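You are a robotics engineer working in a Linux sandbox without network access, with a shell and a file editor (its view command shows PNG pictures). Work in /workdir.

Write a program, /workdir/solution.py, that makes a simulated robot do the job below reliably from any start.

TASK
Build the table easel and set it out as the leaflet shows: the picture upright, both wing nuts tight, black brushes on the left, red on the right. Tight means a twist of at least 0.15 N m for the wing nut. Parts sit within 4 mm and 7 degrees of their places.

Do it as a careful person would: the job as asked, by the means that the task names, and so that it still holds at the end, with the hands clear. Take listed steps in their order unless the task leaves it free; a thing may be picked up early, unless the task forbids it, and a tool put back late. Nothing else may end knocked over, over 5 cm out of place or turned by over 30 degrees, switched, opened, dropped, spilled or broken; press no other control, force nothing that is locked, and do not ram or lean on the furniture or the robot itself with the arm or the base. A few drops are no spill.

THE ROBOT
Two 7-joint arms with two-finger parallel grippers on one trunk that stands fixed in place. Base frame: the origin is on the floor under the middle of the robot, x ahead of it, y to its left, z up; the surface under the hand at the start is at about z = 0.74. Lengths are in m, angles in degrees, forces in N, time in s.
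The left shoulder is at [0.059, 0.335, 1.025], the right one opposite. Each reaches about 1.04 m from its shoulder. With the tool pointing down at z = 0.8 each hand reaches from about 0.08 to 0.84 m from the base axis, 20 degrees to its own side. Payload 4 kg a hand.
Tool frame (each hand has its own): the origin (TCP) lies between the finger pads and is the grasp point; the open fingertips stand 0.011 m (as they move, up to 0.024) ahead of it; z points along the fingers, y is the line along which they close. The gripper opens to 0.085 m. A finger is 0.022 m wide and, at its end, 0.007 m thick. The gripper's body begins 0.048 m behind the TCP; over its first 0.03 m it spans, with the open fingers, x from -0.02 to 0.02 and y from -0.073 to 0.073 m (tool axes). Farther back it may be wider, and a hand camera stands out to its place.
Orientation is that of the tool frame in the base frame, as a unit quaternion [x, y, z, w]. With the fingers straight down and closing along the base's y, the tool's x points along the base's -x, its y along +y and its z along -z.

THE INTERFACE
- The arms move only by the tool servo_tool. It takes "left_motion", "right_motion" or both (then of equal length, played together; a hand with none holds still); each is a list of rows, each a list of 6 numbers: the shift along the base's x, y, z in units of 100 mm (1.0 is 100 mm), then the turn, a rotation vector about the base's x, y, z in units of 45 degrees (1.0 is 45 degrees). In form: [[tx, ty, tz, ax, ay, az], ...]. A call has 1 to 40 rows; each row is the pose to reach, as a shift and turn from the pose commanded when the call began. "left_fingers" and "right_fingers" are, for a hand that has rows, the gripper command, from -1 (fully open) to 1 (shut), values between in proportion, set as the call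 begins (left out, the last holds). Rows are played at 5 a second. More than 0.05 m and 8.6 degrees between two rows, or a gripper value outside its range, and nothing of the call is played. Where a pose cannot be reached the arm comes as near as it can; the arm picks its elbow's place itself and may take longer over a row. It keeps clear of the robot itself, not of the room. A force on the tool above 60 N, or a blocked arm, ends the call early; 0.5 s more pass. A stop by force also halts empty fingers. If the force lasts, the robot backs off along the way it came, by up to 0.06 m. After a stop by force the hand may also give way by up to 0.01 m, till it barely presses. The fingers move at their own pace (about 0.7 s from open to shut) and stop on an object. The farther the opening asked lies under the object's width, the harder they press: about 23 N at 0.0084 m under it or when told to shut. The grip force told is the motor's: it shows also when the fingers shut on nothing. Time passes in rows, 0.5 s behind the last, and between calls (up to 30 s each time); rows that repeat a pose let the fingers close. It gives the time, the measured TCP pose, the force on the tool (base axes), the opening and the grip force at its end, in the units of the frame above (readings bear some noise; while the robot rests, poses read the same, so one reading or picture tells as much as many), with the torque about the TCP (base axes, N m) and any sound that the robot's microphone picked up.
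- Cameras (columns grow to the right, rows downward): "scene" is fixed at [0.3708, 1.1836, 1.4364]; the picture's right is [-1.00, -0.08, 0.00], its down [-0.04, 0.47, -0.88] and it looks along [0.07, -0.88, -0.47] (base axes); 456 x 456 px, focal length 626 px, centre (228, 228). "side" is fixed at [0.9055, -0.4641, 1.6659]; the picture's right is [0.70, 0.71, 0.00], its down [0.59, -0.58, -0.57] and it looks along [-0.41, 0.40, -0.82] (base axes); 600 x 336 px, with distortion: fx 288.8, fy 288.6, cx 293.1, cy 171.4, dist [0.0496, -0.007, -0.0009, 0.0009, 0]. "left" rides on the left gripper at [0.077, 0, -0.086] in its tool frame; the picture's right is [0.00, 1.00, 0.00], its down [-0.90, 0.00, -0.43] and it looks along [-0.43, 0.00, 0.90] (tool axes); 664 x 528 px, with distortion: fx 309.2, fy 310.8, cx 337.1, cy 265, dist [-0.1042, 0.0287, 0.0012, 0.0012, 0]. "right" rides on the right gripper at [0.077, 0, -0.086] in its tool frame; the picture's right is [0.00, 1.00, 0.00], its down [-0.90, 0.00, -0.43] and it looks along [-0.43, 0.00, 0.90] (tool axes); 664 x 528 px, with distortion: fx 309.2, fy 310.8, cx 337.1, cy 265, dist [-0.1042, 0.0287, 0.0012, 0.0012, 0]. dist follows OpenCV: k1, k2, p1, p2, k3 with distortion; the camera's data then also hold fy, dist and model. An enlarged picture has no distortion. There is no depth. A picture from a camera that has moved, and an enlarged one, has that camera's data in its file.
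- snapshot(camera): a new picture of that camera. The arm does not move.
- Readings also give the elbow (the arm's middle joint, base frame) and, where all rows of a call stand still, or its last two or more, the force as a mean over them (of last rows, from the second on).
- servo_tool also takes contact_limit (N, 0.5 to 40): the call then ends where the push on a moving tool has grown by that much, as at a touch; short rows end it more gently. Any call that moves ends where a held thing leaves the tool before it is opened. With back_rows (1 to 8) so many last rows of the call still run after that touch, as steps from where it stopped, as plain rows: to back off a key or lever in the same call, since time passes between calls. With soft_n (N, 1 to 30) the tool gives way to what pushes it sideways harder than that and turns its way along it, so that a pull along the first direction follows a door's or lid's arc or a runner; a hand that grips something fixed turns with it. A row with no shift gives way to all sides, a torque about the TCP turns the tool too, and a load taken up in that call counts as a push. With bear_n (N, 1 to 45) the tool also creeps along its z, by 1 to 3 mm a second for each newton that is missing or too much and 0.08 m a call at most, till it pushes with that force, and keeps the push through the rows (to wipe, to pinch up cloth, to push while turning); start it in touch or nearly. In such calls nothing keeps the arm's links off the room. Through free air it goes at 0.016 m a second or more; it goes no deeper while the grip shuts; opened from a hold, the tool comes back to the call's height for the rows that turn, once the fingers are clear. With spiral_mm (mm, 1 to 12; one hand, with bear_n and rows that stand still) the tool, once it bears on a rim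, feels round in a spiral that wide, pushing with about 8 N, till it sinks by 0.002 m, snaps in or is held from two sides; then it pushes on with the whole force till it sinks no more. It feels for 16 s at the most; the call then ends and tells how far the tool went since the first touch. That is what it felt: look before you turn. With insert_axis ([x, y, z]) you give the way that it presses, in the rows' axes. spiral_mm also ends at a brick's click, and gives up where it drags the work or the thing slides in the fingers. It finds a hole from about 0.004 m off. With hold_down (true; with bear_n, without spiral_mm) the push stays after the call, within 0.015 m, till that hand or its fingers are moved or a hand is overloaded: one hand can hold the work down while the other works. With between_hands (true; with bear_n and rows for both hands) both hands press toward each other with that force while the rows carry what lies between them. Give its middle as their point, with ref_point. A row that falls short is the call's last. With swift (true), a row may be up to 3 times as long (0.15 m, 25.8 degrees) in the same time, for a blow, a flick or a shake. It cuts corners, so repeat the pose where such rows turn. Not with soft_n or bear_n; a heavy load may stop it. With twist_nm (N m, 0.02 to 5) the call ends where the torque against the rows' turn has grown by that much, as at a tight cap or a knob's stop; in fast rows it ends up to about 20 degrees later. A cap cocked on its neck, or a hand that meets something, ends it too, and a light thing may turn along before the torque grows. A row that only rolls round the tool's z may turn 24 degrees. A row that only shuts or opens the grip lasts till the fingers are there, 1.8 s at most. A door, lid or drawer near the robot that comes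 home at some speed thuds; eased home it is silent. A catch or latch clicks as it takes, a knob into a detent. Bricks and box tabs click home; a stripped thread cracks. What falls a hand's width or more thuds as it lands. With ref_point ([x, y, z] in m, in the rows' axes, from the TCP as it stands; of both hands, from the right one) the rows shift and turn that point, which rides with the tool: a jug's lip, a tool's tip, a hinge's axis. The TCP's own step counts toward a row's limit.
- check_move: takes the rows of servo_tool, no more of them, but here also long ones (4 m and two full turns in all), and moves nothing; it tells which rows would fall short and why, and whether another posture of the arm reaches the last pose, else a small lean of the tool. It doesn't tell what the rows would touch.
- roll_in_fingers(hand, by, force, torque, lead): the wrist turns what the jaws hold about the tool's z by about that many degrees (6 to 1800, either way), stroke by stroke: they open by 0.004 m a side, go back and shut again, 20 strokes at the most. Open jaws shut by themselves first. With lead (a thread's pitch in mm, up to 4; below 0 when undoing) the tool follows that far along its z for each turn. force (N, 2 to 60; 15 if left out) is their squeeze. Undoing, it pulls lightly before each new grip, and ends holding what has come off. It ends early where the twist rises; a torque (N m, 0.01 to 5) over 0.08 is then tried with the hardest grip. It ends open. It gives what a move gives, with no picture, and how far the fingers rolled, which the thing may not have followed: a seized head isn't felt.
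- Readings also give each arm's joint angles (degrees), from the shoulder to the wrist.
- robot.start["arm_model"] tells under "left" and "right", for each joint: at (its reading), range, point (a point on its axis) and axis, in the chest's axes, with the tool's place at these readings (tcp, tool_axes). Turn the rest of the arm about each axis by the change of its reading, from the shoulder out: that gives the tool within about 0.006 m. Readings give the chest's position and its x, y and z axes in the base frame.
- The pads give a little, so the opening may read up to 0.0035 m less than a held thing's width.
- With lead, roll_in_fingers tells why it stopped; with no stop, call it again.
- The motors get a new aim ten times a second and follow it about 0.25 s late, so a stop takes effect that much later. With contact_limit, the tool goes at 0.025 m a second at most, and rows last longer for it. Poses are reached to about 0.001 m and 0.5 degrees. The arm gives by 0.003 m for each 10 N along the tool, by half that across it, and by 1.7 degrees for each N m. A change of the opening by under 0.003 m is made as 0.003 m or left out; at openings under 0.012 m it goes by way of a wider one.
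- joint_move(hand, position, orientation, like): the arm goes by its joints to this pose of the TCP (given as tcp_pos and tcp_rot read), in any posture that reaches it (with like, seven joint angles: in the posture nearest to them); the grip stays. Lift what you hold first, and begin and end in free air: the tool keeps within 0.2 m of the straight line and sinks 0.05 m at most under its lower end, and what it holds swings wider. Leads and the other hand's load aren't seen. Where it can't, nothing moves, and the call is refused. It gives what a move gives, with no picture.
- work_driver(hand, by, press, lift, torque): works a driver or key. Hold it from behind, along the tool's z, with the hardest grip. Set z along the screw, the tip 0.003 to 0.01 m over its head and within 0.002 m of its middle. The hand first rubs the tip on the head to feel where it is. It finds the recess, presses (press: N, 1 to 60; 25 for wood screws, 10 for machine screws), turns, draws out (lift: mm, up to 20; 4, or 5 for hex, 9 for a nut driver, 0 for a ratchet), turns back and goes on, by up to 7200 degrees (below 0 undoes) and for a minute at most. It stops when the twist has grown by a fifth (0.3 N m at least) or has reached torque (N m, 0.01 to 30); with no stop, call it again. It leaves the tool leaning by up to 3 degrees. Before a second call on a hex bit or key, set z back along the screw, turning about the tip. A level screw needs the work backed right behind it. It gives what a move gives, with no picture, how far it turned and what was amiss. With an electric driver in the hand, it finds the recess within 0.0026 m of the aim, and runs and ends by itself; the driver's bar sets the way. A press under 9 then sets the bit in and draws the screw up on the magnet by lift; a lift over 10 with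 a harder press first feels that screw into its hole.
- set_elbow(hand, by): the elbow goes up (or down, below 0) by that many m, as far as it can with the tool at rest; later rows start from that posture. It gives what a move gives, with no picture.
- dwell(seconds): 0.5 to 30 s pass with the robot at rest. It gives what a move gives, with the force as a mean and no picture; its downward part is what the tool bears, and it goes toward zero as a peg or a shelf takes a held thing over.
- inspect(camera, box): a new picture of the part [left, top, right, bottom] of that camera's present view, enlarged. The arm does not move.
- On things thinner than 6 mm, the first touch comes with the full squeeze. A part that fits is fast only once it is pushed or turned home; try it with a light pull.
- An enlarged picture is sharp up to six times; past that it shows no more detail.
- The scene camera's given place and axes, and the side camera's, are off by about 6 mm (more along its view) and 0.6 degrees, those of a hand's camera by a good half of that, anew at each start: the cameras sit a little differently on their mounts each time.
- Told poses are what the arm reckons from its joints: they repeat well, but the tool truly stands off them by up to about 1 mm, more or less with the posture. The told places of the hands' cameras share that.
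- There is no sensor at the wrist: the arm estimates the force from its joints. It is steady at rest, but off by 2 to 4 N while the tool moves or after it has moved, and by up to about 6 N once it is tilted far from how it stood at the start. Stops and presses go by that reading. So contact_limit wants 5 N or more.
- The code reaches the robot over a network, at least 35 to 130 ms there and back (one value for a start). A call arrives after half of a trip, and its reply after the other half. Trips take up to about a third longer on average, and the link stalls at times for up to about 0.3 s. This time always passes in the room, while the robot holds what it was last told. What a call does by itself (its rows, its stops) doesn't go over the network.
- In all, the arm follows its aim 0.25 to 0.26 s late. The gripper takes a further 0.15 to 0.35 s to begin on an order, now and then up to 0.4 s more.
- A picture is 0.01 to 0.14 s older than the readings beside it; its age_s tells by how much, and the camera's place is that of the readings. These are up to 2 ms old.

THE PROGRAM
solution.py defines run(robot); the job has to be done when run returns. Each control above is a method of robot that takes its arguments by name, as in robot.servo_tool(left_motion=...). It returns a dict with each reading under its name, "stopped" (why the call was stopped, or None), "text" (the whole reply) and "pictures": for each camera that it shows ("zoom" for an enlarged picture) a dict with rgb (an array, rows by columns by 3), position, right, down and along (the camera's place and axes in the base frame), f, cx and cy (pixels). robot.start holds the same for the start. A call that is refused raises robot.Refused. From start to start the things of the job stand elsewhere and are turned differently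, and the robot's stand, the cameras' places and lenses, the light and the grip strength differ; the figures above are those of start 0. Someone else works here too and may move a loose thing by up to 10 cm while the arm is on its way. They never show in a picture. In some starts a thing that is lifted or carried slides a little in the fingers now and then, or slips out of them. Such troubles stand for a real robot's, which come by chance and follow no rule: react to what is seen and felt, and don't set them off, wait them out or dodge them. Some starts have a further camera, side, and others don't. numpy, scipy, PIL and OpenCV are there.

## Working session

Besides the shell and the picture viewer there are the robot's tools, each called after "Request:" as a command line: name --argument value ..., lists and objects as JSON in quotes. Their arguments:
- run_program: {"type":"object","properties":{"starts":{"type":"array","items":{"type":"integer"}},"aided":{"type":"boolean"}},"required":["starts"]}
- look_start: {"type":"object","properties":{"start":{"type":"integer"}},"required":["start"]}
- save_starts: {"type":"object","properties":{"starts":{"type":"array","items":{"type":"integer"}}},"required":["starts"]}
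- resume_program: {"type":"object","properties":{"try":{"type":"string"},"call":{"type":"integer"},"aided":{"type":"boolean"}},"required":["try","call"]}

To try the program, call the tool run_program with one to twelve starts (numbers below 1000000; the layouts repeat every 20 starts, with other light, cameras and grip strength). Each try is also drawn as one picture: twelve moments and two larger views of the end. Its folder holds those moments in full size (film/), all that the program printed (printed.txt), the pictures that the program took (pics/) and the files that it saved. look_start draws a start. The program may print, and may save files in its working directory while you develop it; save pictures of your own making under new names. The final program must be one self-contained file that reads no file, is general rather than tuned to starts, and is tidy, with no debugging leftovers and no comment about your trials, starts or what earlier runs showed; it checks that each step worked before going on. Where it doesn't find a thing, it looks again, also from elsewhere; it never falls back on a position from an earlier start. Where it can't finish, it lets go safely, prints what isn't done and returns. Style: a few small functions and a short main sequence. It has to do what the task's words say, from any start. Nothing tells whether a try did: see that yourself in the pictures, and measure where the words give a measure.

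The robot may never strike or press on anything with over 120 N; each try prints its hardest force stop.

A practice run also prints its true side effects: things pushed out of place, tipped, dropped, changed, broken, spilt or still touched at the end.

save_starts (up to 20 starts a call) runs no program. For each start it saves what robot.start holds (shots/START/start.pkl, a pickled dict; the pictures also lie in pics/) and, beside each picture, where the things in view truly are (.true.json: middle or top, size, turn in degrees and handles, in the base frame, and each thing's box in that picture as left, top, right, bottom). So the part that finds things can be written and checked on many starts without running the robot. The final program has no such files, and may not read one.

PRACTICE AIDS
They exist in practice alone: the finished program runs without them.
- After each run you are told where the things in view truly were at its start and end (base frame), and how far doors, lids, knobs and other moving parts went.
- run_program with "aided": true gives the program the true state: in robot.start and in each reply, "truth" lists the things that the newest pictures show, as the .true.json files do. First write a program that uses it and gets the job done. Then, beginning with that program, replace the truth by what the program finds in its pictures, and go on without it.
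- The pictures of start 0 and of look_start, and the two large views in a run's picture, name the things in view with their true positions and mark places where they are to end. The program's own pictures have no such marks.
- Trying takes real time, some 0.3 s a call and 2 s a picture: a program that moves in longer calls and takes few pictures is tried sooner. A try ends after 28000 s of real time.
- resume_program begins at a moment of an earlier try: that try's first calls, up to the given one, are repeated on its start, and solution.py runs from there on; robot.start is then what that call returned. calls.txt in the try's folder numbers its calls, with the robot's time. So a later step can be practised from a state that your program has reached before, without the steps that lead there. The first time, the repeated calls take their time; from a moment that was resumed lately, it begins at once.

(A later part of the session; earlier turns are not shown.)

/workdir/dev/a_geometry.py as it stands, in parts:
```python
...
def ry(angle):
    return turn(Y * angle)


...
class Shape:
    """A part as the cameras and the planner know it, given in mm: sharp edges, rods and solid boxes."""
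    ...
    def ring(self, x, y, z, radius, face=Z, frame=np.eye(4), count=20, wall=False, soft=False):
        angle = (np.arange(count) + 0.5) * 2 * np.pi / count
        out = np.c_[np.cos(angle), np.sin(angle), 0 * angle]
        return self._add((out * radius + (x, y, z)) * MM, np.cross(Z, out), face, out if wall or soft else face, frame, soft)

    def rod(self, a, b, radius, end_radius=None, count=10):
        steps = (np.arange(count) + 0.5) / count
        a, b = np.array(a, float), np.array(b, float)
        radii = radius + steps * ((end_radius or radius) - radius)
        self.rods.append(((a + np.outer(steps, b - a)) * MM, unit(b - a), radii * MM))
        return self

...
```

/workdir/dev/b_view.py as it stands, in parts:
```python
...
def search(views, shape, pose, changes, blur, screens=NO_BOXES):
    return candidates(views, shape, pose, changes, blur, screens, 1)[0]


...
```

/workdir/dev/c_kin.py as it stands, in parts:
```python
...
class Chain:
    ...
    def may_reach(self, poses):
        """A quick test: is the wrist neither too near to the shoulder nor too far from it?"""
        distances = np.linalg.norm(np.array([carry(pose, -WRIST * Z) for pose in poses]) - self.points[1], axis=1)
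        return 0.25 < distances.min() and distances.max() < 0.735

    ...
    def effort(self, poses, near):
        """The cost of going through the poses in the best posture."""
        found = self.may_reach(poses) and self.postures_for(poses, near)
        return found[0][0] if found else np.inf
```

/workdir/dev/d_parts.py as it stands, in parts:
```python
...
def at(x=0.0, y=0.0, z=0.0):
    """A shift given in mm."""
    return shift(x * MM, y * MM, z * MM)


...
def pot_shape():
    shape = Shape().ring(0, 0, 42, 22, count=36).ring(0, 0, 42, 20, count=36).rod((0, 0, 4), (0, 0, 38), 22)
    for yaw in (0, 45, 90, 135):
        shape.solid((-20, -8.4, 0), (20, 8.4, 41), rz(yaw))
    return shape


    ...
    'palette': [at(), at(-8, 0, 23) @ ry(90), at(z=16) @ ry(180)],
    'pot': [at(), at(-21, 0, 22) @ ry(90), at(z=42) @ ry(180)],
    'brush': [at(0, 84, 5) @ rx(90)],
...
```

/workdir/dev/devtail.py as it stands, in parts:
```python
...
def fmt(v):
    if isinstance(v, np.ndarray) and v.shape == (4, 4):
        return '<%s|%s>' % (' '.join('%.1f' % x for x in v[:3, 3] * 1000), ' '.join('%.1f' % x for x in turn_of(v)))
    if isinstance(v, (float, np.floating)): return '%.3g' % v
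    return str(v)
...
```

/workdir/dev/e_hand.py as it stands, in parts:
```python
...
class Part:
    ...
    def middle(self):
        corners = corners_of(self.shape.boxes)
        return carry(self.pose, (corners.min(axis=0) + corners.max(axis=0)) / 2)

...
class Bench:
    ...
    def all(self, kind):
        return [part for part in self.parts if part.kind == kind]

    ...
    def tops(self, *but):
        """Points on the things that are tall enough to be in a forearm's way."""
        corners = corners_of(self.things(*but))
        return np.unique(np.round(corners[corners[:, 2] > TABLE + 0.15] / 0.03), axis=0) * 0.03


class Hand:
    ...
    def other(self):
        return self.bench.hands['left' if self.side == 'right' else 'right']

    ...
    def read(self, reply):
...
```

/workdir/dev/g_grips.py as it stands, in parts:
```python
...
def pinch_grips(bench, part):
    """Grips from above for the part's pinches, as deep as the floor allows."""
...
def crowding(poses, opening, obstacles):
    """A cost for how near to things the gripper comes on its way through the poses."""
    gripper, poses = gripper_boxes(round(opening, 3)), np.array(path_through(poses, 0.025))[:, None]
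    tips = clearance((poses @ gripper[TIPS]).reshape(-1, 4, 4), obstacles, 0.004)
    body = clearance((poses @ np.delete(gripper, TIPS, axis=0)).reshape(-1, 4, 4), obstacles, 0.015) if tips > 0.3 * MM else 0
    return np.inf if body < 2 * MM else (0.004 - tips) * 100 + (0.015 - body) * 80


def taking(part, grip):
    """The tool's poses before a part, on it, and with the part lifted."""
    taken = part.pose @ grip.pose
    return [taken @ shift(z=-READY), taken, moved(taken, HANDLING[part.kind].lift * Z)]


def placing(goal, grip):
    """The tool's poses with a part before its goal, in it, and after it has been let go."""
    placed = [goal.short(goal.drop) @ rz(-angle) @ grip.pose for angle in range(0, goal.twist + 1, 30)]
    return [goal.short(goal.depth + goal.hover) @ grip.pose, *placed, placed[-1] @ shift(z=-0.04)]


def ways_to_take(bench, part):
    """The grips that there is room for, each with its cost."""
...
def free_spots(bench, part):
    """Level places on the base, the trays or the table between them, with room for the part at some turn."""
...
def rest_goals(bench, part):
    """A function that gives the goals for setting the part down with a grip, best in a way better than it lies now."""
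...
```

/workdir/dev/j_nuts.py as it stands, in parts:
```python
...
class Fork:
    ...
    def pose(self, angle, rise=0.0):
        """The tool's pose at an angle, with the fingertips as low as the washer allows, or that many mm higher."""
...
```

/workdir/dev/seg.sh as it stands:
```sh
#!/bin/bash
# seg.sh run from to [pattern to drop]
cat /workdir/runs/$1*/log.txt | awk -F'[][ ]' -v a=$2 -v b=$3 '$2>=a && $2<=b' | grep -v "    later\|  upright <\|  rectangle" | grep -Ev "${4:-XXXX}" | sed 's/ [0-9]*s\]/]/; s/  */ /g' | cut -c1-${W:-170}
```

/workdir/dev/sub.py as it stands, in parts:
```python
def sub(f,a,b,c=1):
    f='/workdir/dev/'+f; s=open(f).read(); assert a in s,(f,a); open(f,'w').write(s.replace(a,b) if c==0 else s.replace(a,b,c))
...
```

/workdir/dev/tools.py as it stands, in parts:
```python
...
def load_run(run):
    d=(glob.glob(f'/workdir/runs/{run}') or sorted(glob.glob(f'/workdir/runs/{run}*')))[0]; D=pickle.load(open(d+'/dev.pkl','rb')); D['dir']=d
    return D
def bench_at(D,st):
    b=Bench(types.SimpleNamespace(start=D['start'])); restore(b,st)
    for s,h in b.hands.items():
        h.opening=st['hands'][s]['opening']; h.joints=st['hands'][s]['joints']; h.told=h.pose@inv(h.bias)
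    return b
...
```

```bash
cd /workdir && cat dev/sub.py; python3 - <<'E'
exec(open('/workdir/dev/sub.py').read())
sub('d_parts.py',"""    shape = Shape().ring(0, 0, 42, 22, count=36).ring(0, 0, 42, 20, count=36).rod((0, 0, 4), (0, 0, 38), 22)
""","""    shape = Shape().ring(0, 0, 42, 22, count=36, wall=True).ring(0, 0, 42, 19, count=36).rod((0, 0, 4), (0, 0, 38), 22)
    shape.ring(0, 0, 0.3, 22, face=-Z, count=24, wall=True)
""")
sub('d_parts.py',"'pot': [at(), at(-21, 0, 22) @ ry(90), at(z=42) @ ry(180)]","'pot': [at(), at(-21, 0, 22) @ ry(90)]")
E
python3 - <<'E'
import re,glob
for f in sorted(glob.glob('/workdir/runs/029_start*/log.txt')):
    cur=None; out=[]
    for l in open(f):
        m=re.match(r'\[(\d+) \d+s\] (.*)',l); 
        if not m: continue
        n,t=m.groups()
        if t.startswith('=== checkpoint hover'):
            if cur: out.append(cur)
            cur=n+' '+t[21:]+': '
        elif cur and t.startswith('off'): cur+='o'
        elif cur and t.startswith('feed'): cur+=' %s%s'%(t.split()[1],'!' if 'stop' in t else '')
        elif cur and t.startswith('TROUBLE'): cur+=' T:'+t[-16:]; out.append(cur); cur=None
        elif cur and t.startswith('=== checkpoint'): out.append(cur); cur=None
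    print(f[-15:-8]); 
    for o in out:
        if not re.search('peg|nut|washer',o): print('   ',o[:190])
E
```

```text
def sub(f,a,b,c=1):
    f='/workdir/dev/'+f; s=open(f).read(); assert a in s,(f,a); open(f,'w').write(s.replace(a,b) if c==0 else s.replace(a,b,c))
def between(f,a,b,new):
    f='/workdir/dev/'+f; s=open(f).read(); i=s.index(a); j=s.index(b,i) if b else len(s); open(f,'w').write(s[:i]+new+s[j:])
start20
    75 upright: ooo 23.5 4.07 -0.185
    105 upright: ooooo 23.8 4.36 -0.104!
    254 ledge: ooo 142 4.09 -0.463!
    279 picture: ooo 4.81 2.19! 1.27!
    303 clamp bar: ooo 21.1 19.4! 3.62 -0.625!
    328 head rail: ooo 13.4 5.21 0.683!
start21
    80 upright: ooo 29! 28.9! 28.8! 28.7! 28.7! 28.5!ooo 28.1! 27.9! 23 4.64 1.02!
    129 upright: ooo 23.9 5.69 0.673!
start22
    81 upright: ooo 23.3 3.99 0.34!
    105 upright: ooo 23.3 4.48 -0.82
    300 ledge: ooooo 141 5.23 3.68! 3.42! T: did not go home
    322 ledge: ooooo 141 3.79 0.309!
    351 picture: ooo 3.96 -0.667
    376 clamp bar: ooooo 20.1 11.5! 11.8! T:stuck on its way
    395 clamp bar: ooooooo T: not be lined up
start23
    64 upright: ooo 23.2 4.35 1.98! 1.92!
    89 upright: ooo 23.1 3.55 -0.047!
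    244 ledge: ooo 146! 146 146! 146! 146! 146!ooooooo T: not be lined up
    281 ledge: ooo 141 3.89 -0.68
    306 picture: ooooo 7.66! 7.25 7.06 T:stuck on its way
    326 picture: ooooooo 7.8 8.04! 7.93 8.05! 7.73ooooooo T: not be lined up
    389 picture: ooooooo T: not be lined up
    409 picture: ooooooo T: not be lined up
    446 picture: ooo 5.44 0.622!
    469 clamp bar: ooo 20.1 4.65 0.695!
    493 head rail: ooo 22.4! 22.5! 22.2!ooo 21.9! 21.7! 14.3 3.77 0.802!
start24
    75 upright: ooo 23 3.57 2.71! T: did not go home
    91 upright: ooooo 27.7! 27.7 27.8! 27.8! 27.6! 27.6!ooo 24 19.7! 19.5! T:stuck on its way
    142 upright: ooo 22.7 4.17 1.85! 1.94!
start25
    77 upright: ooooo 23.1 3.96 -0.71
    113 upright: ooo 23.5 4.05 2.05! 1.97!
start26
    79 upright: ooo 29! 23.6 4.13 -1.33
    108 upright: ooo 23.1 4.48 0.0426!
start27
    73 upright: ooo 22.9 3.94 -1.02
    99 upright: ooooooo T: not be lined up
    119 upright: ooo 22.7 3.22 -1.03!
start28
    65 upright: ooo 23 3.91 1.41!
    89 upright: ooo 23.3 3.79 1.05!
    387 ledge: ooooo 141 4.03 0.915!
    416 picture: ooo 5.09 0.961!
    439 clamp bar: ooooo 28.3! 28.4! 28.2! 19.8 3.81 1.96! 1.84!
    475 head rail: ooo 14.4 4.87 4.87! T: did not go home
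    490 head rail: ooo 13.8 3.72 0.559!
start29
    73 upright: ooo 23.6 4.83 -0.0133!
    97 upright: ooo 23.7 3.64 -0.324
    239 ledge: ooo 143 3.9 -1.39! T:not where it was
    274 picture: ooooo 4.93 -0.32!
    304 clamp bar: ooo 20.8 4.6 2.87! 1.91!
    340 head rail: ooooooo T: not be lined up
    364 head rail: ooooo 26.3! 25.4! 25.7!ooooooo 26.6! 26! 26.7!ooooooo T: not be lined up
    438 head rail: ooooooo T: not be lined up
    462 head rail: ooooooo T: not be lined up
    516 head rail: ooo 26! 25.9! 24.8!ooooooo T: not be lined up
    549 head rail: ooo 13.5 4.95 4.7! T: did not go home
    579 head rail: ooo 14.2 3.85 0.811!
start30
    70 upright: ooo 23 4.25 -0.461!
    97 upright: ooo 23.6 2.81 -1.23!
    242 ledge: ooooooo 147! 146! 147! 147! 147! 146!ooo 148! 148! 148! 148! 148! 148!ooo 149! 148! 140 2.82 0.471!
    313 picture: ooo 5.23 -2.5
    336 clamp bar: ooo 19.8 3.43 0.475!
    360 head rail: ooo 14.3 4.3 0.528!
start31
    61 upright: ooo 30! 30.1! 30! 29.9! 23.2 3.67 -0.937!
    96 upright: ooo 28! 22.8 3.66 -0.423!
    271 ledge: ooooo 147! 147! 147! 147! 147! 147!ooo 143 132! 132! T:stuck on its way
    308 ledge: ooooo 148! 147! 147! 147! 147! 148!ooo 141 3.52 -0.0228!
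    354 picture: ooooo 5.34 -0.675!
    381 clamp bar: ooooo 20.1 3.63 0.242!
    409 head rail: ooo 13.7 3.79 0.935!
    840 palette: ooo 0.378 0.0784!
```

```bash
cd /workdir && dev/seg.sh 029_start31 271 281 "TOUCH"; grep "  upright <" runs/029_start31/log.txt | awk -F'[][ ]' '$2>=260 && $2<=342'; echo; dev/seg.sh 029_start29 340 356 "TOUCH"; echo; dev/seg.sh 029_start27 99 113 "TOUCH|held"
```

```text
[271] === checkpoint hover ledge
[272] held ledge <-0.7 0.2 0.2|0.1 0.0 0.1> 0.963
[272] group base 5 inf <-0.7 0.5 0.1|-0.2 -0.1 0.1> 0.696
[272] group base 5 inf <0.0 0.1 0.1|-0.0 -0.0 0.0> 0.698
[272] group base 5 0.085 <0.1 0.1 -0.1|0.0 -0.0 0.0> 0.809
[272] off <0.5 -0.4 181.6|-0.1 0.3 -0.1>
[274] held ledge <-0.8 0.1 0.1|-0.0 0.0 0.2> 0.938
[274] group base 5 0.085 <-0.0 0.0 0.5|0.0 -0.0 0.0> 0.923
[274] off <0.2 -0.3 154.8|-0.0 0.1 -0.0>
[276] held ledge <-0.8 0.1 0.1|0.0 0.0 0.2> 0.925
[276] group base 5 0.085 <-0.4 3.6 1.0|-0.1 0.0 -0.4> 0.478
[276] off <0.6 -3.0 149.9|0.0 0.2 0.4>
[278] held ledge <-0.8 0.1 0.1|0.1 0.0 0.1> 0.938
[278] group base 5 0.085 <-0.1 -0.6 -0.1|-0.0 -0.0 -0.0> 0.933
[278] off <0.5 0.8 155.0|0.1 0.1 0.0>
[280] held ledge <-0.8 0.1 0.1|0.1 0.0 0.1> 0.925
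[280] group base 5 0.085 <-0.0 0.1 0.0|-0.0 -0.0 0.0> 0.587
[280] off <0.1 0.4 151.6|0.1 0.1 -0.0>
[270 427s]   upright <-0.3 -0.0 -0.1|-0.2 0.9 0.0> 0.71
[270 427s]   upright <0.1 0.1 -0.0|-0.1 0.9 -0.1> 0.788
[272 429s]   upright <-0.0 -0.0 0.0|-0.0 0.8 0.0> 0.889
[272 429s]   upright <0.1 0.0 -0.1|-0.0 0.9 -0.1> 0.871
[293 460s]   upright <-0.0 0.1 -0.5|-0.7 0.7 0.0> 0.727
[293 460s]   upright <0.1 0.0 -0.1|-0.3 0.8 -0.1> 0.811
[307 479s]   upright <-0.4 0.1 0.0|-1.0 0.8 0.1> 0.774
[307 479s]   upright <-0.1 0.1 0.0|-0.4 0.9 0.1> 0.793
[309 481s]   upright <0.0 0.0 0.0|-1.0 0.7 0.1> 0
[309 481s]   upright <-0.1 0.0 -0.1|-0.4 0.9 -0.0> 0.906
[330 511s]   upright <0.0 -0.0 0.1|-0.8 0.8 0.1> 0.636
[330 511s]   upright <-0.1 -0.0 -0.1|-0.5 0.9 0.1> 0.83
[342 536s]   upright <0.0 0.0 0.0|-0.8 0.8 0.1> 0
[342 536s]   upright <-0.2 -0.1 0.0|-0.1 0.9 0.1> 1

[340] === checkpoint hover head rail
[341] held head rail <-0.4 -0.0 0.0|-0.3 -0.0 -0.3> 0.934
[341] group base 8 inf <-0.4 1.7 0.1|0.1 0.2 0.1> 0.499
[341] group base 8 inf <-0.1 0.1 -0.1|0.0 -0.0 0.0> 0.487
[341] group base 8 0.085 <-0.6 -0.2 0.2|-0.0 0.0 0.4> 0.62
[341] off <1.5 -0.0 33.0|-0.5 -0.4 -0.8>
[343] held head rail <-0.7 -0.1 0.5|-0.3 -0.0 -0.3> 0.991
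[343] group base 8 0.085 <1.0 3.6 -2.8|0.0 -0.0 -0.9> 0.636
[343] off <-0.6 -3.1 31.4|0.0 -0.2 0.8>
[345] held head rail <-0.7 -0.1 0.5|-0.3 0.0 -0.3> 0.991
[345] group base 8 0.085 <-0.3 2.7 -1.8|-0.0 -0.0 0.3> 0.578
[345] off <0.3 -2.2 26.7|0.1 -0.1 -0.3>
[347] held head rail <-0.7 -0.1 0.5|-0.3 0.0 -0.3> 0.981
[347] group base 8 0.085 <0.0 0.6 -0.4|0.0 -0.0 0.2> 0.614
[347] off <0.5 -0.4 28.6|-0.0 -0.1 -0.1>
[349] held head rail <-0.7 -0.1 0.5|-0.3 0.0 -0.3> 1
[349] group base 8 0.085 <-0.0 0.3 -0.2|0.0 -0.0 0.0> 0.585
[349] off <0.4 0.1 26.4|0.0 -0.1 -0.1>
[351] held head rail <-0.7 -0.1 0.5|-0.3 0.0 -0.2> 1
[351] group base 8 0.085 <0.1 -0.2 0.2|0.0 -0.0 0.1> 0.619
[351] off <0.3 -0.0 26.9|-0.1 -0.1 -0.2>
[353] held head rail <-0.7 -0.1 0.5|-0.3 0.0 -0.2> 0.981
[353] group base 8 0.085 <-0.2 0.5 -0.4|-0.0 -0.0 -0.2> 0.624
[353] off <0.1 -0.5 26.5|0.0 -0.2 0.1>
[354] TROUBLE head rail the head rail could not be lined up
[354] === checkpoint trouble
[356] held head rail <-0.5 -0.1 0.2|-0.3 0.1 -0.2> 1
[356] plan head rail 0.42 1 right <-0.1 -70.6 21.2|-104.9 105.5 36.1> <0.0 0.0 0.0|0.0 0.0 0.0>

[99] === checkpoint hover upright
[100] group base 2 inf <-0.2 -0.0 0.7|-0.0 0.0 0.0> 0.899
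[100] group base 2 0.085 <0.1 0.2 -0.2|-0.0 0.0 0.0> 0.925
[100] off <-0.6 -0.4 41.9|0.1 0.2 -0.3>
[102] group base 2 0.085 <0.0 0.1 -0.2|-0.0 0.0 0.0> 0.891
[102] off <-0.3 0.2 36.9|0.1 0.2 -0.3>
[104] group base 2 0.085 <-0.0 -0.0 0.1|-0.0 0.0 0.0> 0.909
[104] off <-3.4 -0.4 34.5|-0.0 1.7 0.1>
[106] group base 2 0.085 <0.1 0.1 -0.1|-0.0 0.0 0.0> 0.906
[106] off <1.0 0.5 36.0|0.2 -1.2 0.3>
[108] group base 2 0.085 <-0.1 -0.1 0.2|-0.0 0.0 0.0> 0.915
[108] off <-3.2 0.0 34.4|-0.0 2.0 0.1>
[110] group base 2 0.085 <-0.2 -0.0 0.2|-0.0 -0.0 -0.0> 0.912
[110] off <3.6 -0.3 35.7|-0.0 -2.1 -0.2>
[112] group base 2 0.085 <0.0 0.0 -0.1|-0.0 0.0 -0.0> 0.923
[112] off <-3.2 -0.2 34.2|0.0 1.8 -0.1>
[113] TROUBLE upright the upright could not be lined up
[113] === checkpoint trouble
```

```bash
cd /workdir && dev/seg.sh 029_start27 99 113 "TOUCH|group|off"; python3 dev/show.py 029_start31 3 500 all 274 276 278 && cp /tmp/a.png /tmp/b.png && python3 dev/show.py 029_start29 3 500 all 341 343 349 && python3 -c "
import cv2,numpy as np
cv2.imwrite('/tmp/a.png',np.vstack([cv2.imread('/tmp/b.png'),cv2.imread('/tmp/a.png')]))"
```

```text
[99] === checkpoint hover upright
[100] held upright <0.2 -0.1 0.1|-0.1 -0.8 0.1> 0.984
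[102] held upright <0.2 -0.1 0.2|-0.1 -0.8 0.1> 0.968
[104] held upright <-1.0 -0.1 -0.0|-0.0 0.7 0.1> 0.968
[106] held upright <0.2 -0.1 0.1|-0.1 -0.8 0.0> 1
[108] held upright <-1.5 -0.1 -0.1|-0.0 1.2 0.1> 1
[110] held upright <0.2 -0.1 0.2|-0.1 -0.8 0.0> 0.968
[112] held upright <-1.2 -0.1 0.0|-0.1 0.8 0.0> 0.984
[113] TROUBLE upright the upright could not be lined up
[113] === checkpoint trouble
```

View /tmp/a.png

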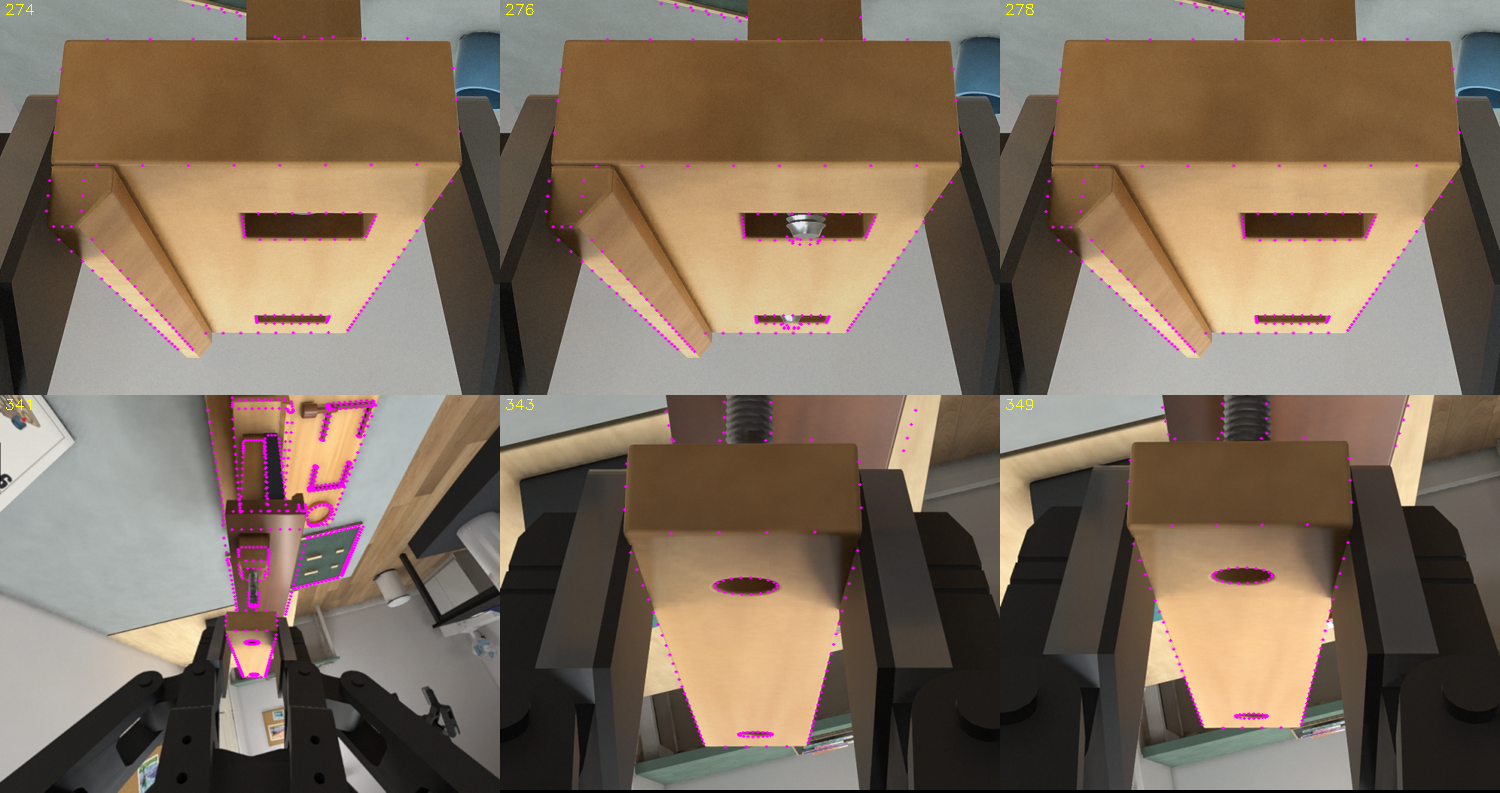

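```bash
cd /workdir && W=150 dev/seg.sh 029_start23 306 340 "TOUCH|group" | head -40; python3 dev/show.py 029_start23 3 500 all 307 315 322 327 331 390
```

```text
[306] === checkpoint hover picture
[307] held picture <1.5 -0.2 1.4|-0.0 -0.6 0.0> 0.837
[307] off <0.0 0.4 24.5|0.2 0.1 -0.1>
[309] held picture <1.6 -0.4 -0.7|-0.1 0.9 -0.2> 0.846
[309] off <-0.3 2.7 24.2|1.9 0.1 1.0>
[311] held picture <1.8 -0.5 -2.5|-0.1 2.0 -0.4> 0.846
[311] off <-0.3 3.5 19.7|1.0 -0.0 0.2>
[313] held picture <1.7 -0.1 1.0|-0.0 0.7 -0.2> 0.933
[313] off <0.4 -2.0 16.5|-1.1 -0.0 -0.0>
[315] held picture <1.7 -0.2 0.6|-0.0 0.6 -0.2> 0.889
[315] off <0.4 -1.1 16.2|-0.2 -0.1 0.1>
[317] feed 7.66 stop [ 1.33 -0.44 1.17] <-0.7 -0.1 7.7|-0.2 0.2 0.1>
[318] feed 7.25 None [-0.09 -0.09 3.7 ] <-0.8 -0.6 7.2|-0.1 0.1 -0.0>
[319] feed 7.06 None [-0.27 -0.09 5.29] <-0.8 -0.4 7.1|0.1 0.1 -0.0>
[320] TROUBLE picture the picture stuck on its way
[320] === checkpoint trouble
[322] held picture <1.5 -0.2 1.1|-0.0 -1.2 0.1> 0.933
[322] plan picture 0.175 1 left <0.2 -1.9 109.9|-126.5 -126.7 -1.5> <-0.1 0.0 0.9|0.0 -9.0 0.0>
[324] held picture <1.6 0.0 1.5|0.0 -0.7 -0.1> 0.86
[326] === checkpoint hover picture
[327] held picture <1.6 -0.2 1.4|-0.0 0.1 0.1> 0.767
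[327] off <-0.2 1.8 23.8|0.9 0.1 -0.0>
[329] held picture <1.6 -0.1 1.7|-0.0 -0.5 0.1> 0.956
[329] off <-0.0 -1.7 20.1|-0.8 -0.1 0.2>
[331] held picture <1.8 -0.4 -1.5|-0.1 1.7 -0.2> 0.925
[331] off <-0.6 3.6 19.5|1.8 0.2 0.6>
[333] held picture <1.8 -0.5 -2.8|-0.1 2.1 -0.3> 0.825
[333] off <-0.4 1.3 20.7|0.6 -0.1 0.1>
[335] held picture <1.7 -0.1 0.9|-0.0 0.2 -0.1> 0.889
[335] off <0.0 -3.5 11.8|-2.0 0.2 -0.2>
[337] held picture <2.1 -0.5 -2.5|-0.0 2.7 -0.4> 0.898
[337] off <-0.4 4.1 22.1|2.2 0.1 0.2>
[339] held picture <1.9 -0.6 -3.5|-0.1 2.8 -0.4> 0.829
[339] SLID
[339] off <-0.2 -0.2 16.4|0.3 -0.1 0.1>
```

View /tmp/a.png

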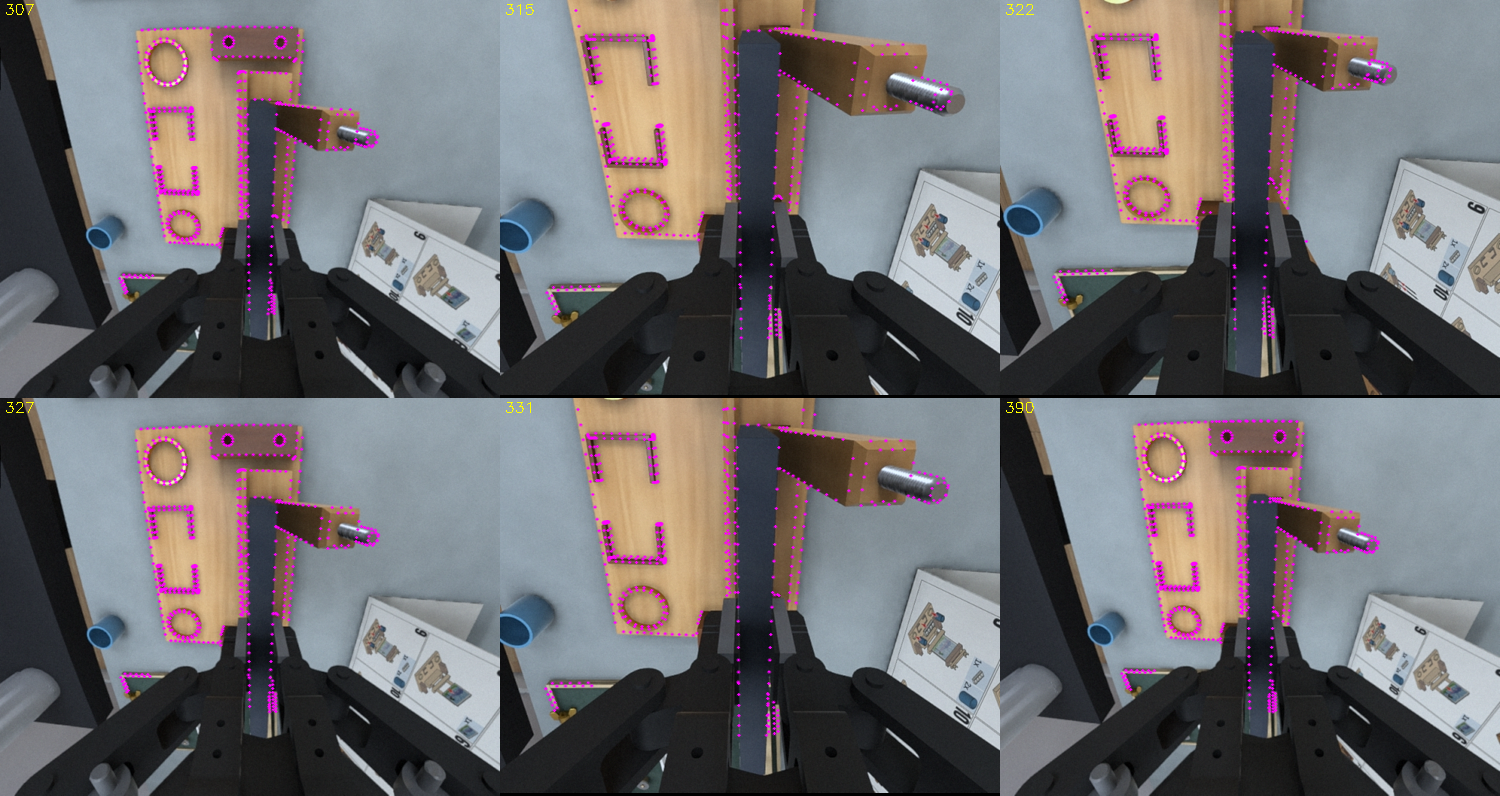

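```bash
cd /workdir && W=170 dev/seg.sh 029_start20 385 500 "TOUCH|group base" | head -70; grep -c . runs/029_start20/log.txt;  W=170 dev/seg.sh 029_start20 500 3000 "TOUCH|group base" | grep -E "TROUBLE|recognise" | cut -c1-130 | head -20
```

```text
[385] stud <-0.9 0.5 0.0|0.0 -0.0 -0.0> 0.955
[385] off <-1.3 -23.0 25.6|-0.6 0.1 0.3>
[387] held washer <-0.7 -0.1 -0.5|0.0 0.8 0.0> 0.917
[387] off <-0.0 -0.1 18.1|0.6 -0.2 -0.2>
[389] held washer <-0.7 -0.0 -0.5|0.0 0.8 0.0> 0.917
[389] off <0.3 0.0 14.5|-0.1 -0.2 0.2>
[391] feed 11.6 stop [-0.63 -2. 1.92] <0.4 -0.4 11.6|-0.1 -0.2 0.1>
[392] feed 11.2 stop [ 2.17 -1.39 -0.15] <-0.4 0.1 11.2|0.4 0.2 -0.3>
[393] tip 0.218
[395] feed 5.08 None [-1.29 -0.85 0.49] <0.8 -0.1 5.1|-0.1 -0.2 0.2>
[396] feed 5.38 None [-1.14 -1. 0.6 ] <0.7 -0.1 5.4|-0.1 -0.2 0.2>
[399] group upright 10 inf <-0.5 0.0 0.1|0.0 0.1 0.1> 0.758
[399] seated washer <0.3 -0.1 -0.2|-0.4 0.2 0.0> 0.885
[399] === checkpoint done washer
[404] recognise nut <488.0 -486.0 740.0|0.0 0.0 45.0> <476.5 -485.5 748.5|0.5 94.8 -3.6> 0.935 0.319 [0.39 0.42 0.48 0.92 0.92 0.49 0.92 0.42 0.46 0.92 0.93 0.92]
[404] plan nut inf 0
[404] plan nut 5.07 26 right <-20.7 -0.7 15.9|-137.2 -2.6 -114.7> <541.6 -226.4 762.2|0.0 0.0 90.0>
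[410] group nut 1 inf <-0.6 0.2 0.2|0.0 -0.4 0.1> 0.806
[413] gripped 31.9 32 [-1.3 -1.1 1.5]
[415] held nut <-0.6 -0.2 -0.5|0.0 3.1 0.3> 0.882
[417] held nut <-0.4 -0.1 -0.4|0.1 2.1 0.2> 0.873
[419] feed -0.119 None [-1.83 1.47 1.54] <-0.8 -0.5 -0.6|-0.1 0.2 0.1>
[421] === checkpoint set down nut
[421] plan nut 5.02 2 right <0.0 7.4 28.4|105.4 -105.4 36.3> <0.0 0.0 0.0|0.0 0.0 160.0>
[431] group nut 1 inf <-1.9 -5.0 -0.2|-0.1 -0.2 5.0> 0.756
[434] gripped 0 14 [0.7 0.4 5.2]
[435] TROUBLE nut the nut is not where it was
[435] === checkpoint trouble
[439] group nut 1 inf <4.4 2.0 0.0|-0.2 0.2 -20.9> 0.873
[439] plan nut 4.99 3 right <0.0 10.2 26.9|98.9 -98.9 44.0> <0.0 0.0 0.0|0.0 0.0 160.0>
[445] group nut 1 inf <-2.8 4.2 0.2|0.0 0.3 -7.6> 0.673
[448] gripped 0 14 [ 0.6 -1.5 -1.7]
[449] TROUBLE nut the nut is not where it was
[449] === checkpoint trouble
[453] group nut 1 inf <3.1 -4.1 -0.1|0.1 -0.0 1.2> 0.901
[453] plan nut 5.44 5 left <0.0 3.3 29.1|116.4 -116.4 20.5> <0.0 0.0 0.0|0.0 0.0 100.0>
[457] group nut 1 inf <0.5 2.7 -0.0|0.1 0.1 -0.3> 0.763
[460] gripped 0 14 [ 0.9 -0.5 -2. ]
[461] TROUBLE nut the nut is not where it was
[461] === checkpoint trouble
[466] group nut 1 inf <-1.6 -3.2 -0.0|-0.0 -0.0 2.6> 0.873
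[466] plan nut 5.8 3 right <0.0 10.2 26.9|98.9 -98.9 44.0> <0.0 0.0 0.0|0.0 0.0 160.0>
[469] group nut 1 inf <-2.5 3.9 -0.0|-0.1 -0.3 0.6> 0.786
[472] gripped 0 14 [-0.2 -2.9 -1.5]
[473] TROUBLE nut the nut is not where it was
[473] === checkpoint trouble
[477] group nut 1 inf <3.2 -3.1 -0.1|0.0 -0.0 -0.7> 0.861
[477] plan nut 6.03 2 right <0.0 7.4 28.4|105.4 -105.4 36.3> <0.0 0.0 0.0|0.0 0.0 160.0>
[480] group nut 1 inf <-1.5 2.5 -0.0|-0.0 -0.2 15.3> 0.829
[483] gripped 0 14 [-0.4 -0.9 -1.2]
[484] TROUBLE nut the nut is not where it was
[484] === checkpoint trouble
[488] group nut 1 inf <0.5 -3.2 -0.1|-0.0 -0.0 -15.1> 0.882
[488] plan nut 7.14 4 left <0.0 3.3 29.1|116.4 -116.4 20.5> <0.0 0.0 0.0|0.0 0.0 100.0>
[492] group nut 1 inf <1.3 2.7 -0.0|0.0 0.2 -0.3> 0.816
[495] * servo_tool stopped in row 1 (left hand): the held thing left the tool; the commanded pose is now the measured one
[495] gripped 0 14 [ 2.1 -0.1 -1.6]
[496] TROUBLE nut the nut is not where it was
[496] === checkpoint trouble
418
[508] TROUBLE nut the nut is not where it was
[522] TROUBLE nut the nut is not where it was
```

```bash
cd /workdir && P="TOUCH|group base|group upright|held|off|stroke|  nut|twist|feed|stud|seated|floor"; for a in "23 570 790" "28 560 1100" "29 670 900"; do set -- $a; echo "== $1"; W=150 dev/seg.sh 029_start$1 $2 $3 "$P" | grep -v "=== checkpoint trouble" | sed 's/ \[0\..*//' | awk '{k=$0; sub(/^\[[0-9]+\] /,"",k); if(!(k in s)||k!~/TROUBLE|plan nut inf/) print; s[k]=1}' | head -32; done
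```

```text
== 23
[576] tip -1.1
[582] === checkpoint done washer
[587] recognise nut <290.0 -316.0 740.0|0.0 0.0 0.0> <288.0 -325.7 752.9|-64.9 84.2 82.0> 0.96 0.137
[587] plan nut inf 0
[587] plan nut 8.3 8 right <-19.4 6.1 16.1|18.6 115.0 -9.9> <340.9 7.1 740.0|0.0 0.0 0.0>
[597] group nut 1 inf <-0.3 0.1 -0.0|-0.0 -0.1 -0.3> 0.93
[602] gripped 31.2 32 [ 1.5 -0.6 2.3]
[610] === checkpoint set down nut
[610] plan nut 1.68 2 right <0.0 -3.3 29.1|-116.4 -116.4 -20.5> <0.0 0.0 0.0|0.0 0.0 0.0>
[613] group nut 1 inf <-0.2 1.3 0.2|-0.1 -0.1 -0.0> 0.895
[616] gripped 14.4 14 [-0.4 0. -0.2]
[622] === checkpoint hover nut
[633] tip -1.16
[639] fork 2.5 right 12
[673] * servo_tool stopped in row 6 (right hand): the torque grew by the amount asked; the commanded pose is now the measured one
[689] tighten False 55 0.0391 14.8 14.4
[712] * servo_tool stopped in row 10 (right hand): the torque grew by the amount asked; the commanded pose is now the measured one
[728] tighten False 54.5 -0.0251 14.4 14.8
[757] * servo_tool stopped in row 5 (right hand): the torque grew by the amount asked; the commanded pose is now the measured one
[767] tighten True 24.7 0.436 14.8 14.8
[769] === checkpoint done nut
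[779] recognise nut <274.0 -412.0 740.0|0.0 0.0 0.0> <272.0 -405.0 747.0|64.7 58.4 -36.1> 0.915 0.228
[779] TROUBLE nut no way to move the nut is within reach
[780] real 1.85e+03 cpu 145
== 28
[560] * servo_tool head pan, tilt: [4.8, 64.0]
[561] * servo_tool head pan, tilt: [4.8, 64.0]
[562] * servo_tool head pan, tilt: [4.8, 64.0]
[563] === checkpoint done washer
[564] * servo_tool head pan, tilt: [4.8, 64.0]
[565] * servo_tool head pan, tilt: [4.8, 64.0]
[567] * servo_tool head pan, tilt: [4.8, 64.0]
[568] recognise nut <250.0 -106.0 740.0|0.0 0.0 0.0> <263.2 -99.6 747.1|111.8 10.7 -97.4> 0.927 0.28
[568] plan nut inf 0
[568] plan nut 7.52 9 right <-16.7 5.3 14.0|114.3 -18.9 121.6> <348.9 -190.8 746.0|0.0 0.0 135.0>
[569] * servo_tool head pan, tilt: [4.8, 64.0]
[570] * joint_move head pan, tilt: [4.8, 64.0]
[571] * joint_move head pan, tilt: [4.8, 64.0]
[572] * joint_move head pan, tilt: [4.8, 64.0]
[573] * joint_move head pan, tilt: [4.8, 64.0]
[574] * joint_move head pan, tilt: [4.8, 64.0]
[575] * servo_tool head pan, tilt: [4.8, 64.0]
[576] * servo_tool head pan, tilt: [4.8, 64.0]
[577] group nut 1 inf <0.4 0.4 -0.1|-0.2 0.3 1.9> 0.874
[578] * servo_tool head pan, tilt: [4.8, 64.0]
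[579] * servo_tool head pan, tilt: [4.8, 64.0]
[581] * servo_tool head pan, tilt: [4.8, 64.0]
[582] * servo_tool head pan, tilt: [4.8, 64.0]
[582] gripped 13.3 32 [ 0.6 -3.3 5.3]
[583] * servo_tool head pan, tilt: [4.8, 64.0]
[583] TROUBLE nut the nut is not where it was
[584] * servo_tool head pan, tilt: [4.8, 64.0]
[585] * servo_tool head pan, tilt: [4.8, 64.0]
[586] * servo_tool head pan, tilt: [4.8, 64.0]
[587] group nut 1 inf <0.0 0.0 0.0|0.0 0.0 0.0> 0
[588] * servo_tool head pan, tilt: [4.8, 64.0]
[589] * servo_tool head pan, tilt: [4.8, 64.0]
== 29
[672] === checkpoint done washer
[677] recognise nut <590.0 -380.0 740.0|0.0 0.0 0.0> <588.1 -390.3 752.8|-29.6 94.3 54.1> 0.873 0.212
[677] plan nut inf 0
[677] plan nut 12 26 right <-19.1 6.4 11.4|76.9 -14.0 144.7> <477.9 -221.8 753.0|-98.2 61.4 112.8>
[680] group nut 1 inf <-0.3 0.2 -0.0|-0.0 0.2 -0.1> 0.919
[685] gripped 31.6 32
[693] === checkpoint set down nut
[693] plan nut 6.18 26 right <-18.1 6.2 17.8|146.2 -24.5 84.4> <471.5 -215.5 746.0|0.0 0.0 180.0>
[696] group nut 1 inf <-0.9 1.1 -0.0|-0.1 0.2 -3.8> 0.854
[701] gripped 13.7 32 [-0.8 4.8 7.7]
[702] TROUBLE nut the nut is not where it was
[706] group nut 1 inf <-1.3 -0.2 -0.3|-0.0 0.1 -3.8> 0.279
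[711] recognise nut <471.0 -214.7 740.0|0.0 0.0 0.0> <462.4 -219.5 756.6|-77.3 104.6 40.8> 0.916 0.113
[711] plan nut 16.6 101 right <-16.8 0.5 -3.9|-41.5 44.2 -79.6> <464.5 -215.5 757.4|0.0 124.0 0.0>
[714] group nut 1 inf <-0.6 -0.2 0.2|-0.1 0.2 0.0> 0.874
[717] gripped 16.1 20.6
[725] === checkpoint set down nut
[725] plan nut 10.6 26 right <-21.1 -0.0 5.0|-122.8 0.0 -131.6> <591.5 -260.5 762.0|0.0 0.0 -45.0>
[733] group nut 1 inf <0.5 1.1 -0.2|0.1 -0.1 -0.8> 0.51
[736] group nut 1 inf <-1.8 1.8 0.5|-0.0 0.0 -5.1> 0.495
[741] recognise nut <472.0 -214.4 740.0|0.0 0.0 0.0> <459.8 -212.8 753.4|-10.5 92.3 -16.7> 0.92 0.321
[741] plan nut 6.2 27 right <-18.6 -5.8 17.2|-145.5 -22.7 -88.3> <471.5 -215.5 746.0|-0.0 -0.0 -135.0>
[744] group nut 1 inf <0.1 0.1 -0.2|-0.6 -0.3 0.0> 0.794
[749] gripped 15.6 32 [4.2 4.5 8.7]
[754] group nut 1 inf <2.1 -0.3 -0.3|-0.0 0.0 -5.2> 0.223
[759] recognise nut <468.3 -213.4 740.0|0.0 0.0 0.0> <469.6 -224.5 756.6|-52.9 116.2 28.9> 0.89 0.231
[759] plan nut 10.9 26 right <-20.9 0.4 3.4|61.3 -1.4 168.6> <471.5 -206.5 753.0|59.2 83.0 -83.0>
[762] group nut 1 inf <-0.5 0.3 0.2|-0.2 0.1 -0.2> 0.896
[767] gripped 31.9 32 [-0.8 0.6 2.4]
[775] === checkpoint set down nut
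[775] plan nut 6.11 26 right <-18.1 -6.2 17.8|-146.2 -24.5 -84.4> <471.5 -215.5 746.0|0.0 0.0 45.0>
[782] group nut 1 inf <-0.2 -2.0 -0.5|-0.1 0.1 1.7> 0.883
```

```bash
cd /workdir && python3 - <<'E'
exec(open('/workdir/dev/tools.py').read())
D=load_run('029_start23'); b=bench_at(D,D['states'][779])
nut=[p for p in b.all('nut') if p.seat is None][0]
print(fmt(nut.pose), [ (p.kind,fmt(p.pose)) for p in b.parts if p.kind in('small tray','base')])
G=pinch_grips(b,nut); print(len(G)); W=ways_to_take(b,nut); print(len(W))
things=b.things(nut)
print('clutter near',[ (np.round(c[:3,3]*1000),c[2,2]*2000) for c in b.clutter if np.linalg.norm(c[:2,3]-nut.middle[:2])<0.1])
print(len(free_spots(b,nut)))
E
python3 dev/show.py 029_start23 2 500 all 777 779 || true; python3 - <<'E'
exec(open('/workdir/dev/tools.py').read())
D=load_run('029_start23'); print([l['n'] for l in D['looks']][-4:])
E
```

```text
<272.0 -405.0 747.0|64.7 58.4 -36.1> [('base', '<477.0 -22.2 740.4|0.3 0.6 1.9>'), ('small tray', '<436.9 -369.0 740.1|0.0 -0.0 5.3>')]
172
0
clutter near []
10
[753, 759, 772, 779]Traceback (most recent call last):
  File "/workdir/dev/show.py", line 6, in <module>
    v=view_at(D,n); later=[l for l in D['looks'] if l['n']>n]
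  File "<string>", line 101, in view_at
IndexError: list index out of range
```

```bash
cd /workdir && python3 dev/show.py 029_start23 2 500 all 772 779
```

```text
(no output)
```

View /tmp/a.png

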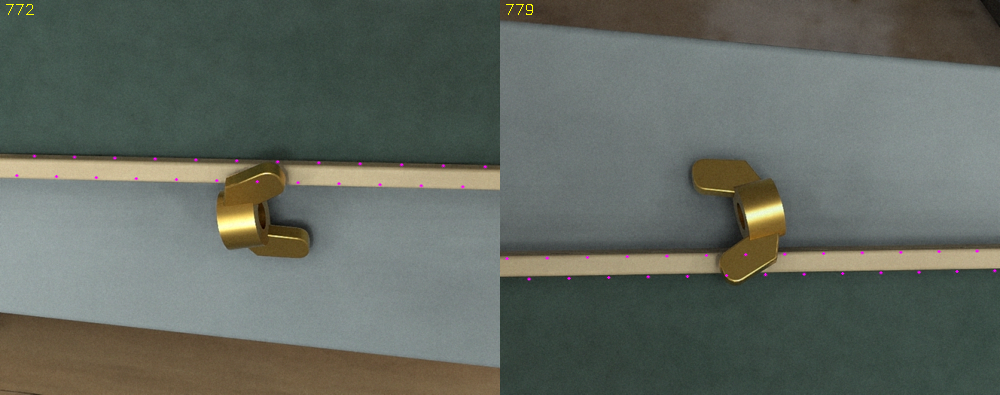

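```bash
cd /workdir && cat > /tmp/dbg.py <<'E'
exec(open('/workdir/dev/tools.py').read())
run,n=sys.argv[1],int(sys.argv[2])
D=load_run(run); st=[l for l in D['looks'] if l['n']>n][0]['state']; b=bench_at(D,st)
nut=[p for p in b.all('nut') if p.seat is None][0]
print(fmt(nut.pose))
W=ways_to_take(b,nut); gf=rest_goals(b,nut); things=b.things(nut)
print([fmt(s) for s in free_spots(b,nut)])
for h in b.hands.values(): h.chain.avoid, h.chain.tops = h.other.chain.column, b.tops(nut)
for c,g in sorted(W,key=lambda w:w[0]):
    if g.blind: continue
    T=nut.pose@g.pose; tilt=np.degrees(np.arccos(-T[2,2]))
    G=[x for x in gf(g,1)]
    for h in b.hands.values():
        e=h.chain.effort(taking(nut,g),h.joints)
        if not np.isfinite(e): continue
        ok=[(crowding(placing(x,g),g.width+.008,things),x) for x in G if h.chain.may_reach(placing(x,g))]; ok=[o for o in ok if np.isfinite(o[0])]
        ok=sorted(ok,key=lambda o:o[0]+o[1].cost)[:30]
        a=[o[0]+o[1].cost+h.chain.effort(placing(o[1],g),h.joints) for o in ok]; bb=[o[0]+o[1].cost+h.chain.effort(taking(nut,g)+placing(o[1],g),h.joints) for o in ok]
        print(h.side,'cost %.1f tilt %.0f grounded %d take %.1f goals %d free %d sep %.1f joint %.1f'%(c,tilt,g.grounded,e,len(G),len(ok),min(a,default=np.inf),min(bb,default=np.inf)))
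E
python3 /tmp/dbg.py 029_start29 677 & python3 /tmp/dbg.py 029_start28 568 > /tmp/o2; wait; cat /tmp/o2
```

```text
<588.1 -390.3 752.8|-29.6 94.3 54.1>
['<471.5 -215.5 746.0|0.0 0.0 0.0>', '<501.5 -290.5 746.0|0.0 0.0 0.0>', '<591.5 -260.5 762.0|0.0 0.0 0.0>', '<471.5 -365.5 746.0|0.0 0.0 0.0>', '<471.5 24.5 740.0|0.0 0.0 0.0>', '<471.5 99.5 740.0|0.0 0.0 0.0>', '<771.5 -125.5 740.0|0.0 0.0 0.0>', '<471.5 174.5 740.0|0.0 0.0 0.0>', '<801.5 24.5 740.0|0.0 0.0 0.0>', '<591.5 -65.5 758.7|0.0 0.0 0.0>']
right cost 3.4 tilt 30 grounded 1 take 0.4 goals 0 free 0 sep inf joint inf
right cost 3.4 tilt 30 grounded 1 take 0.0 goals 0 free 0 sep inf joint inf
<263.2 -99.6 747.1|111.8 10.7 -97.4>
['<333.9 94.2 740.0|0.0 0.0 0.0>', '<348.9 -115.8 746.0|0.0 0.0 0.0>', '<333.9 169.2 740.0|0.0 0.0 0.0>', '<348.9 -190.8 746.0|0.0 0.0 0.0>', '<348.9 244.2 740.0|0.0 0.0 0.0>', '<678.9 184.2 740.0|0.0 0.0 0.0>', '<603.9 -40.8 740.0|0.0 0.0 0.0>', '<348.9 -265.8 746.0|0.0 0.0 0.0>', '<453.9 34.2 757.4|0.0 0.0 0.0>', '<648.9 259.2 740.0|0.0 0.0 0.0>']
right cost 3.0 tilt 0 grounded 1 take 1.7 goals 80 free 0 sep inf joint inf
left cost 3.0 tilt 0 grounded 1 take 1.9 goals 80 free 0 sep inf joint inf
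right cost 3.1 tilt 15 grounded 1 take 0.5 goals 0 free 0 sep inf joint inf
left cost 3.1 tilt 15 grounded 1 take 1.3 goals 0 free 0 sep inf joint inf
left cost 3.1 tilt 15 grounded 1 take 2.9 goals 80 free 7 sep 7.0 joint 9.3
left cost 3.1 tilt 15 grounded 1 take 3.0 goals 80 free 17 sep 3.2 joint 4.8
right cost 3.1 tilt 15 grounded 1 take 0.2 goals 0 free 0 sep inf joint inf
left cost 3.1 tilt 15 grounded 1 take 1.6 goals 0 free 0 sep inf joint inf
left cost 3.3 tilt 30 grounded 1 take 4.9 goals 80 free 19 sep 2.2 joint 6.4
left cost 3.3 tilt 30 grounded 1 take 5.0 goals 80 free 23 sep 2.6 joint 6.1
right cost 4.5 tilt 0 grounded 1 take 1.3 goals 80 free 9 sep 3.9 joint 3.6
left cost 4.5 tilt 0 grounded 1 take 2.1 goals 80 free 8 sep 5.3 joint 6.2
right cost 5.3 tilt 30 grounded 1 take 0.7 goals 0 free 0 sep inf joint inf
left cost 5.3 tilt 30 grounded 1 take 1.0 goals 0 free 0 sep inf joint inf
right cost 5.3 tilt 30 grounded 1 take 0.5 goals 0 free 0 sep inf joint inf
left cost 5.3 tilt 30 grounded 1 take 1.4 goals 0 free 0 sep inf joint inf
```

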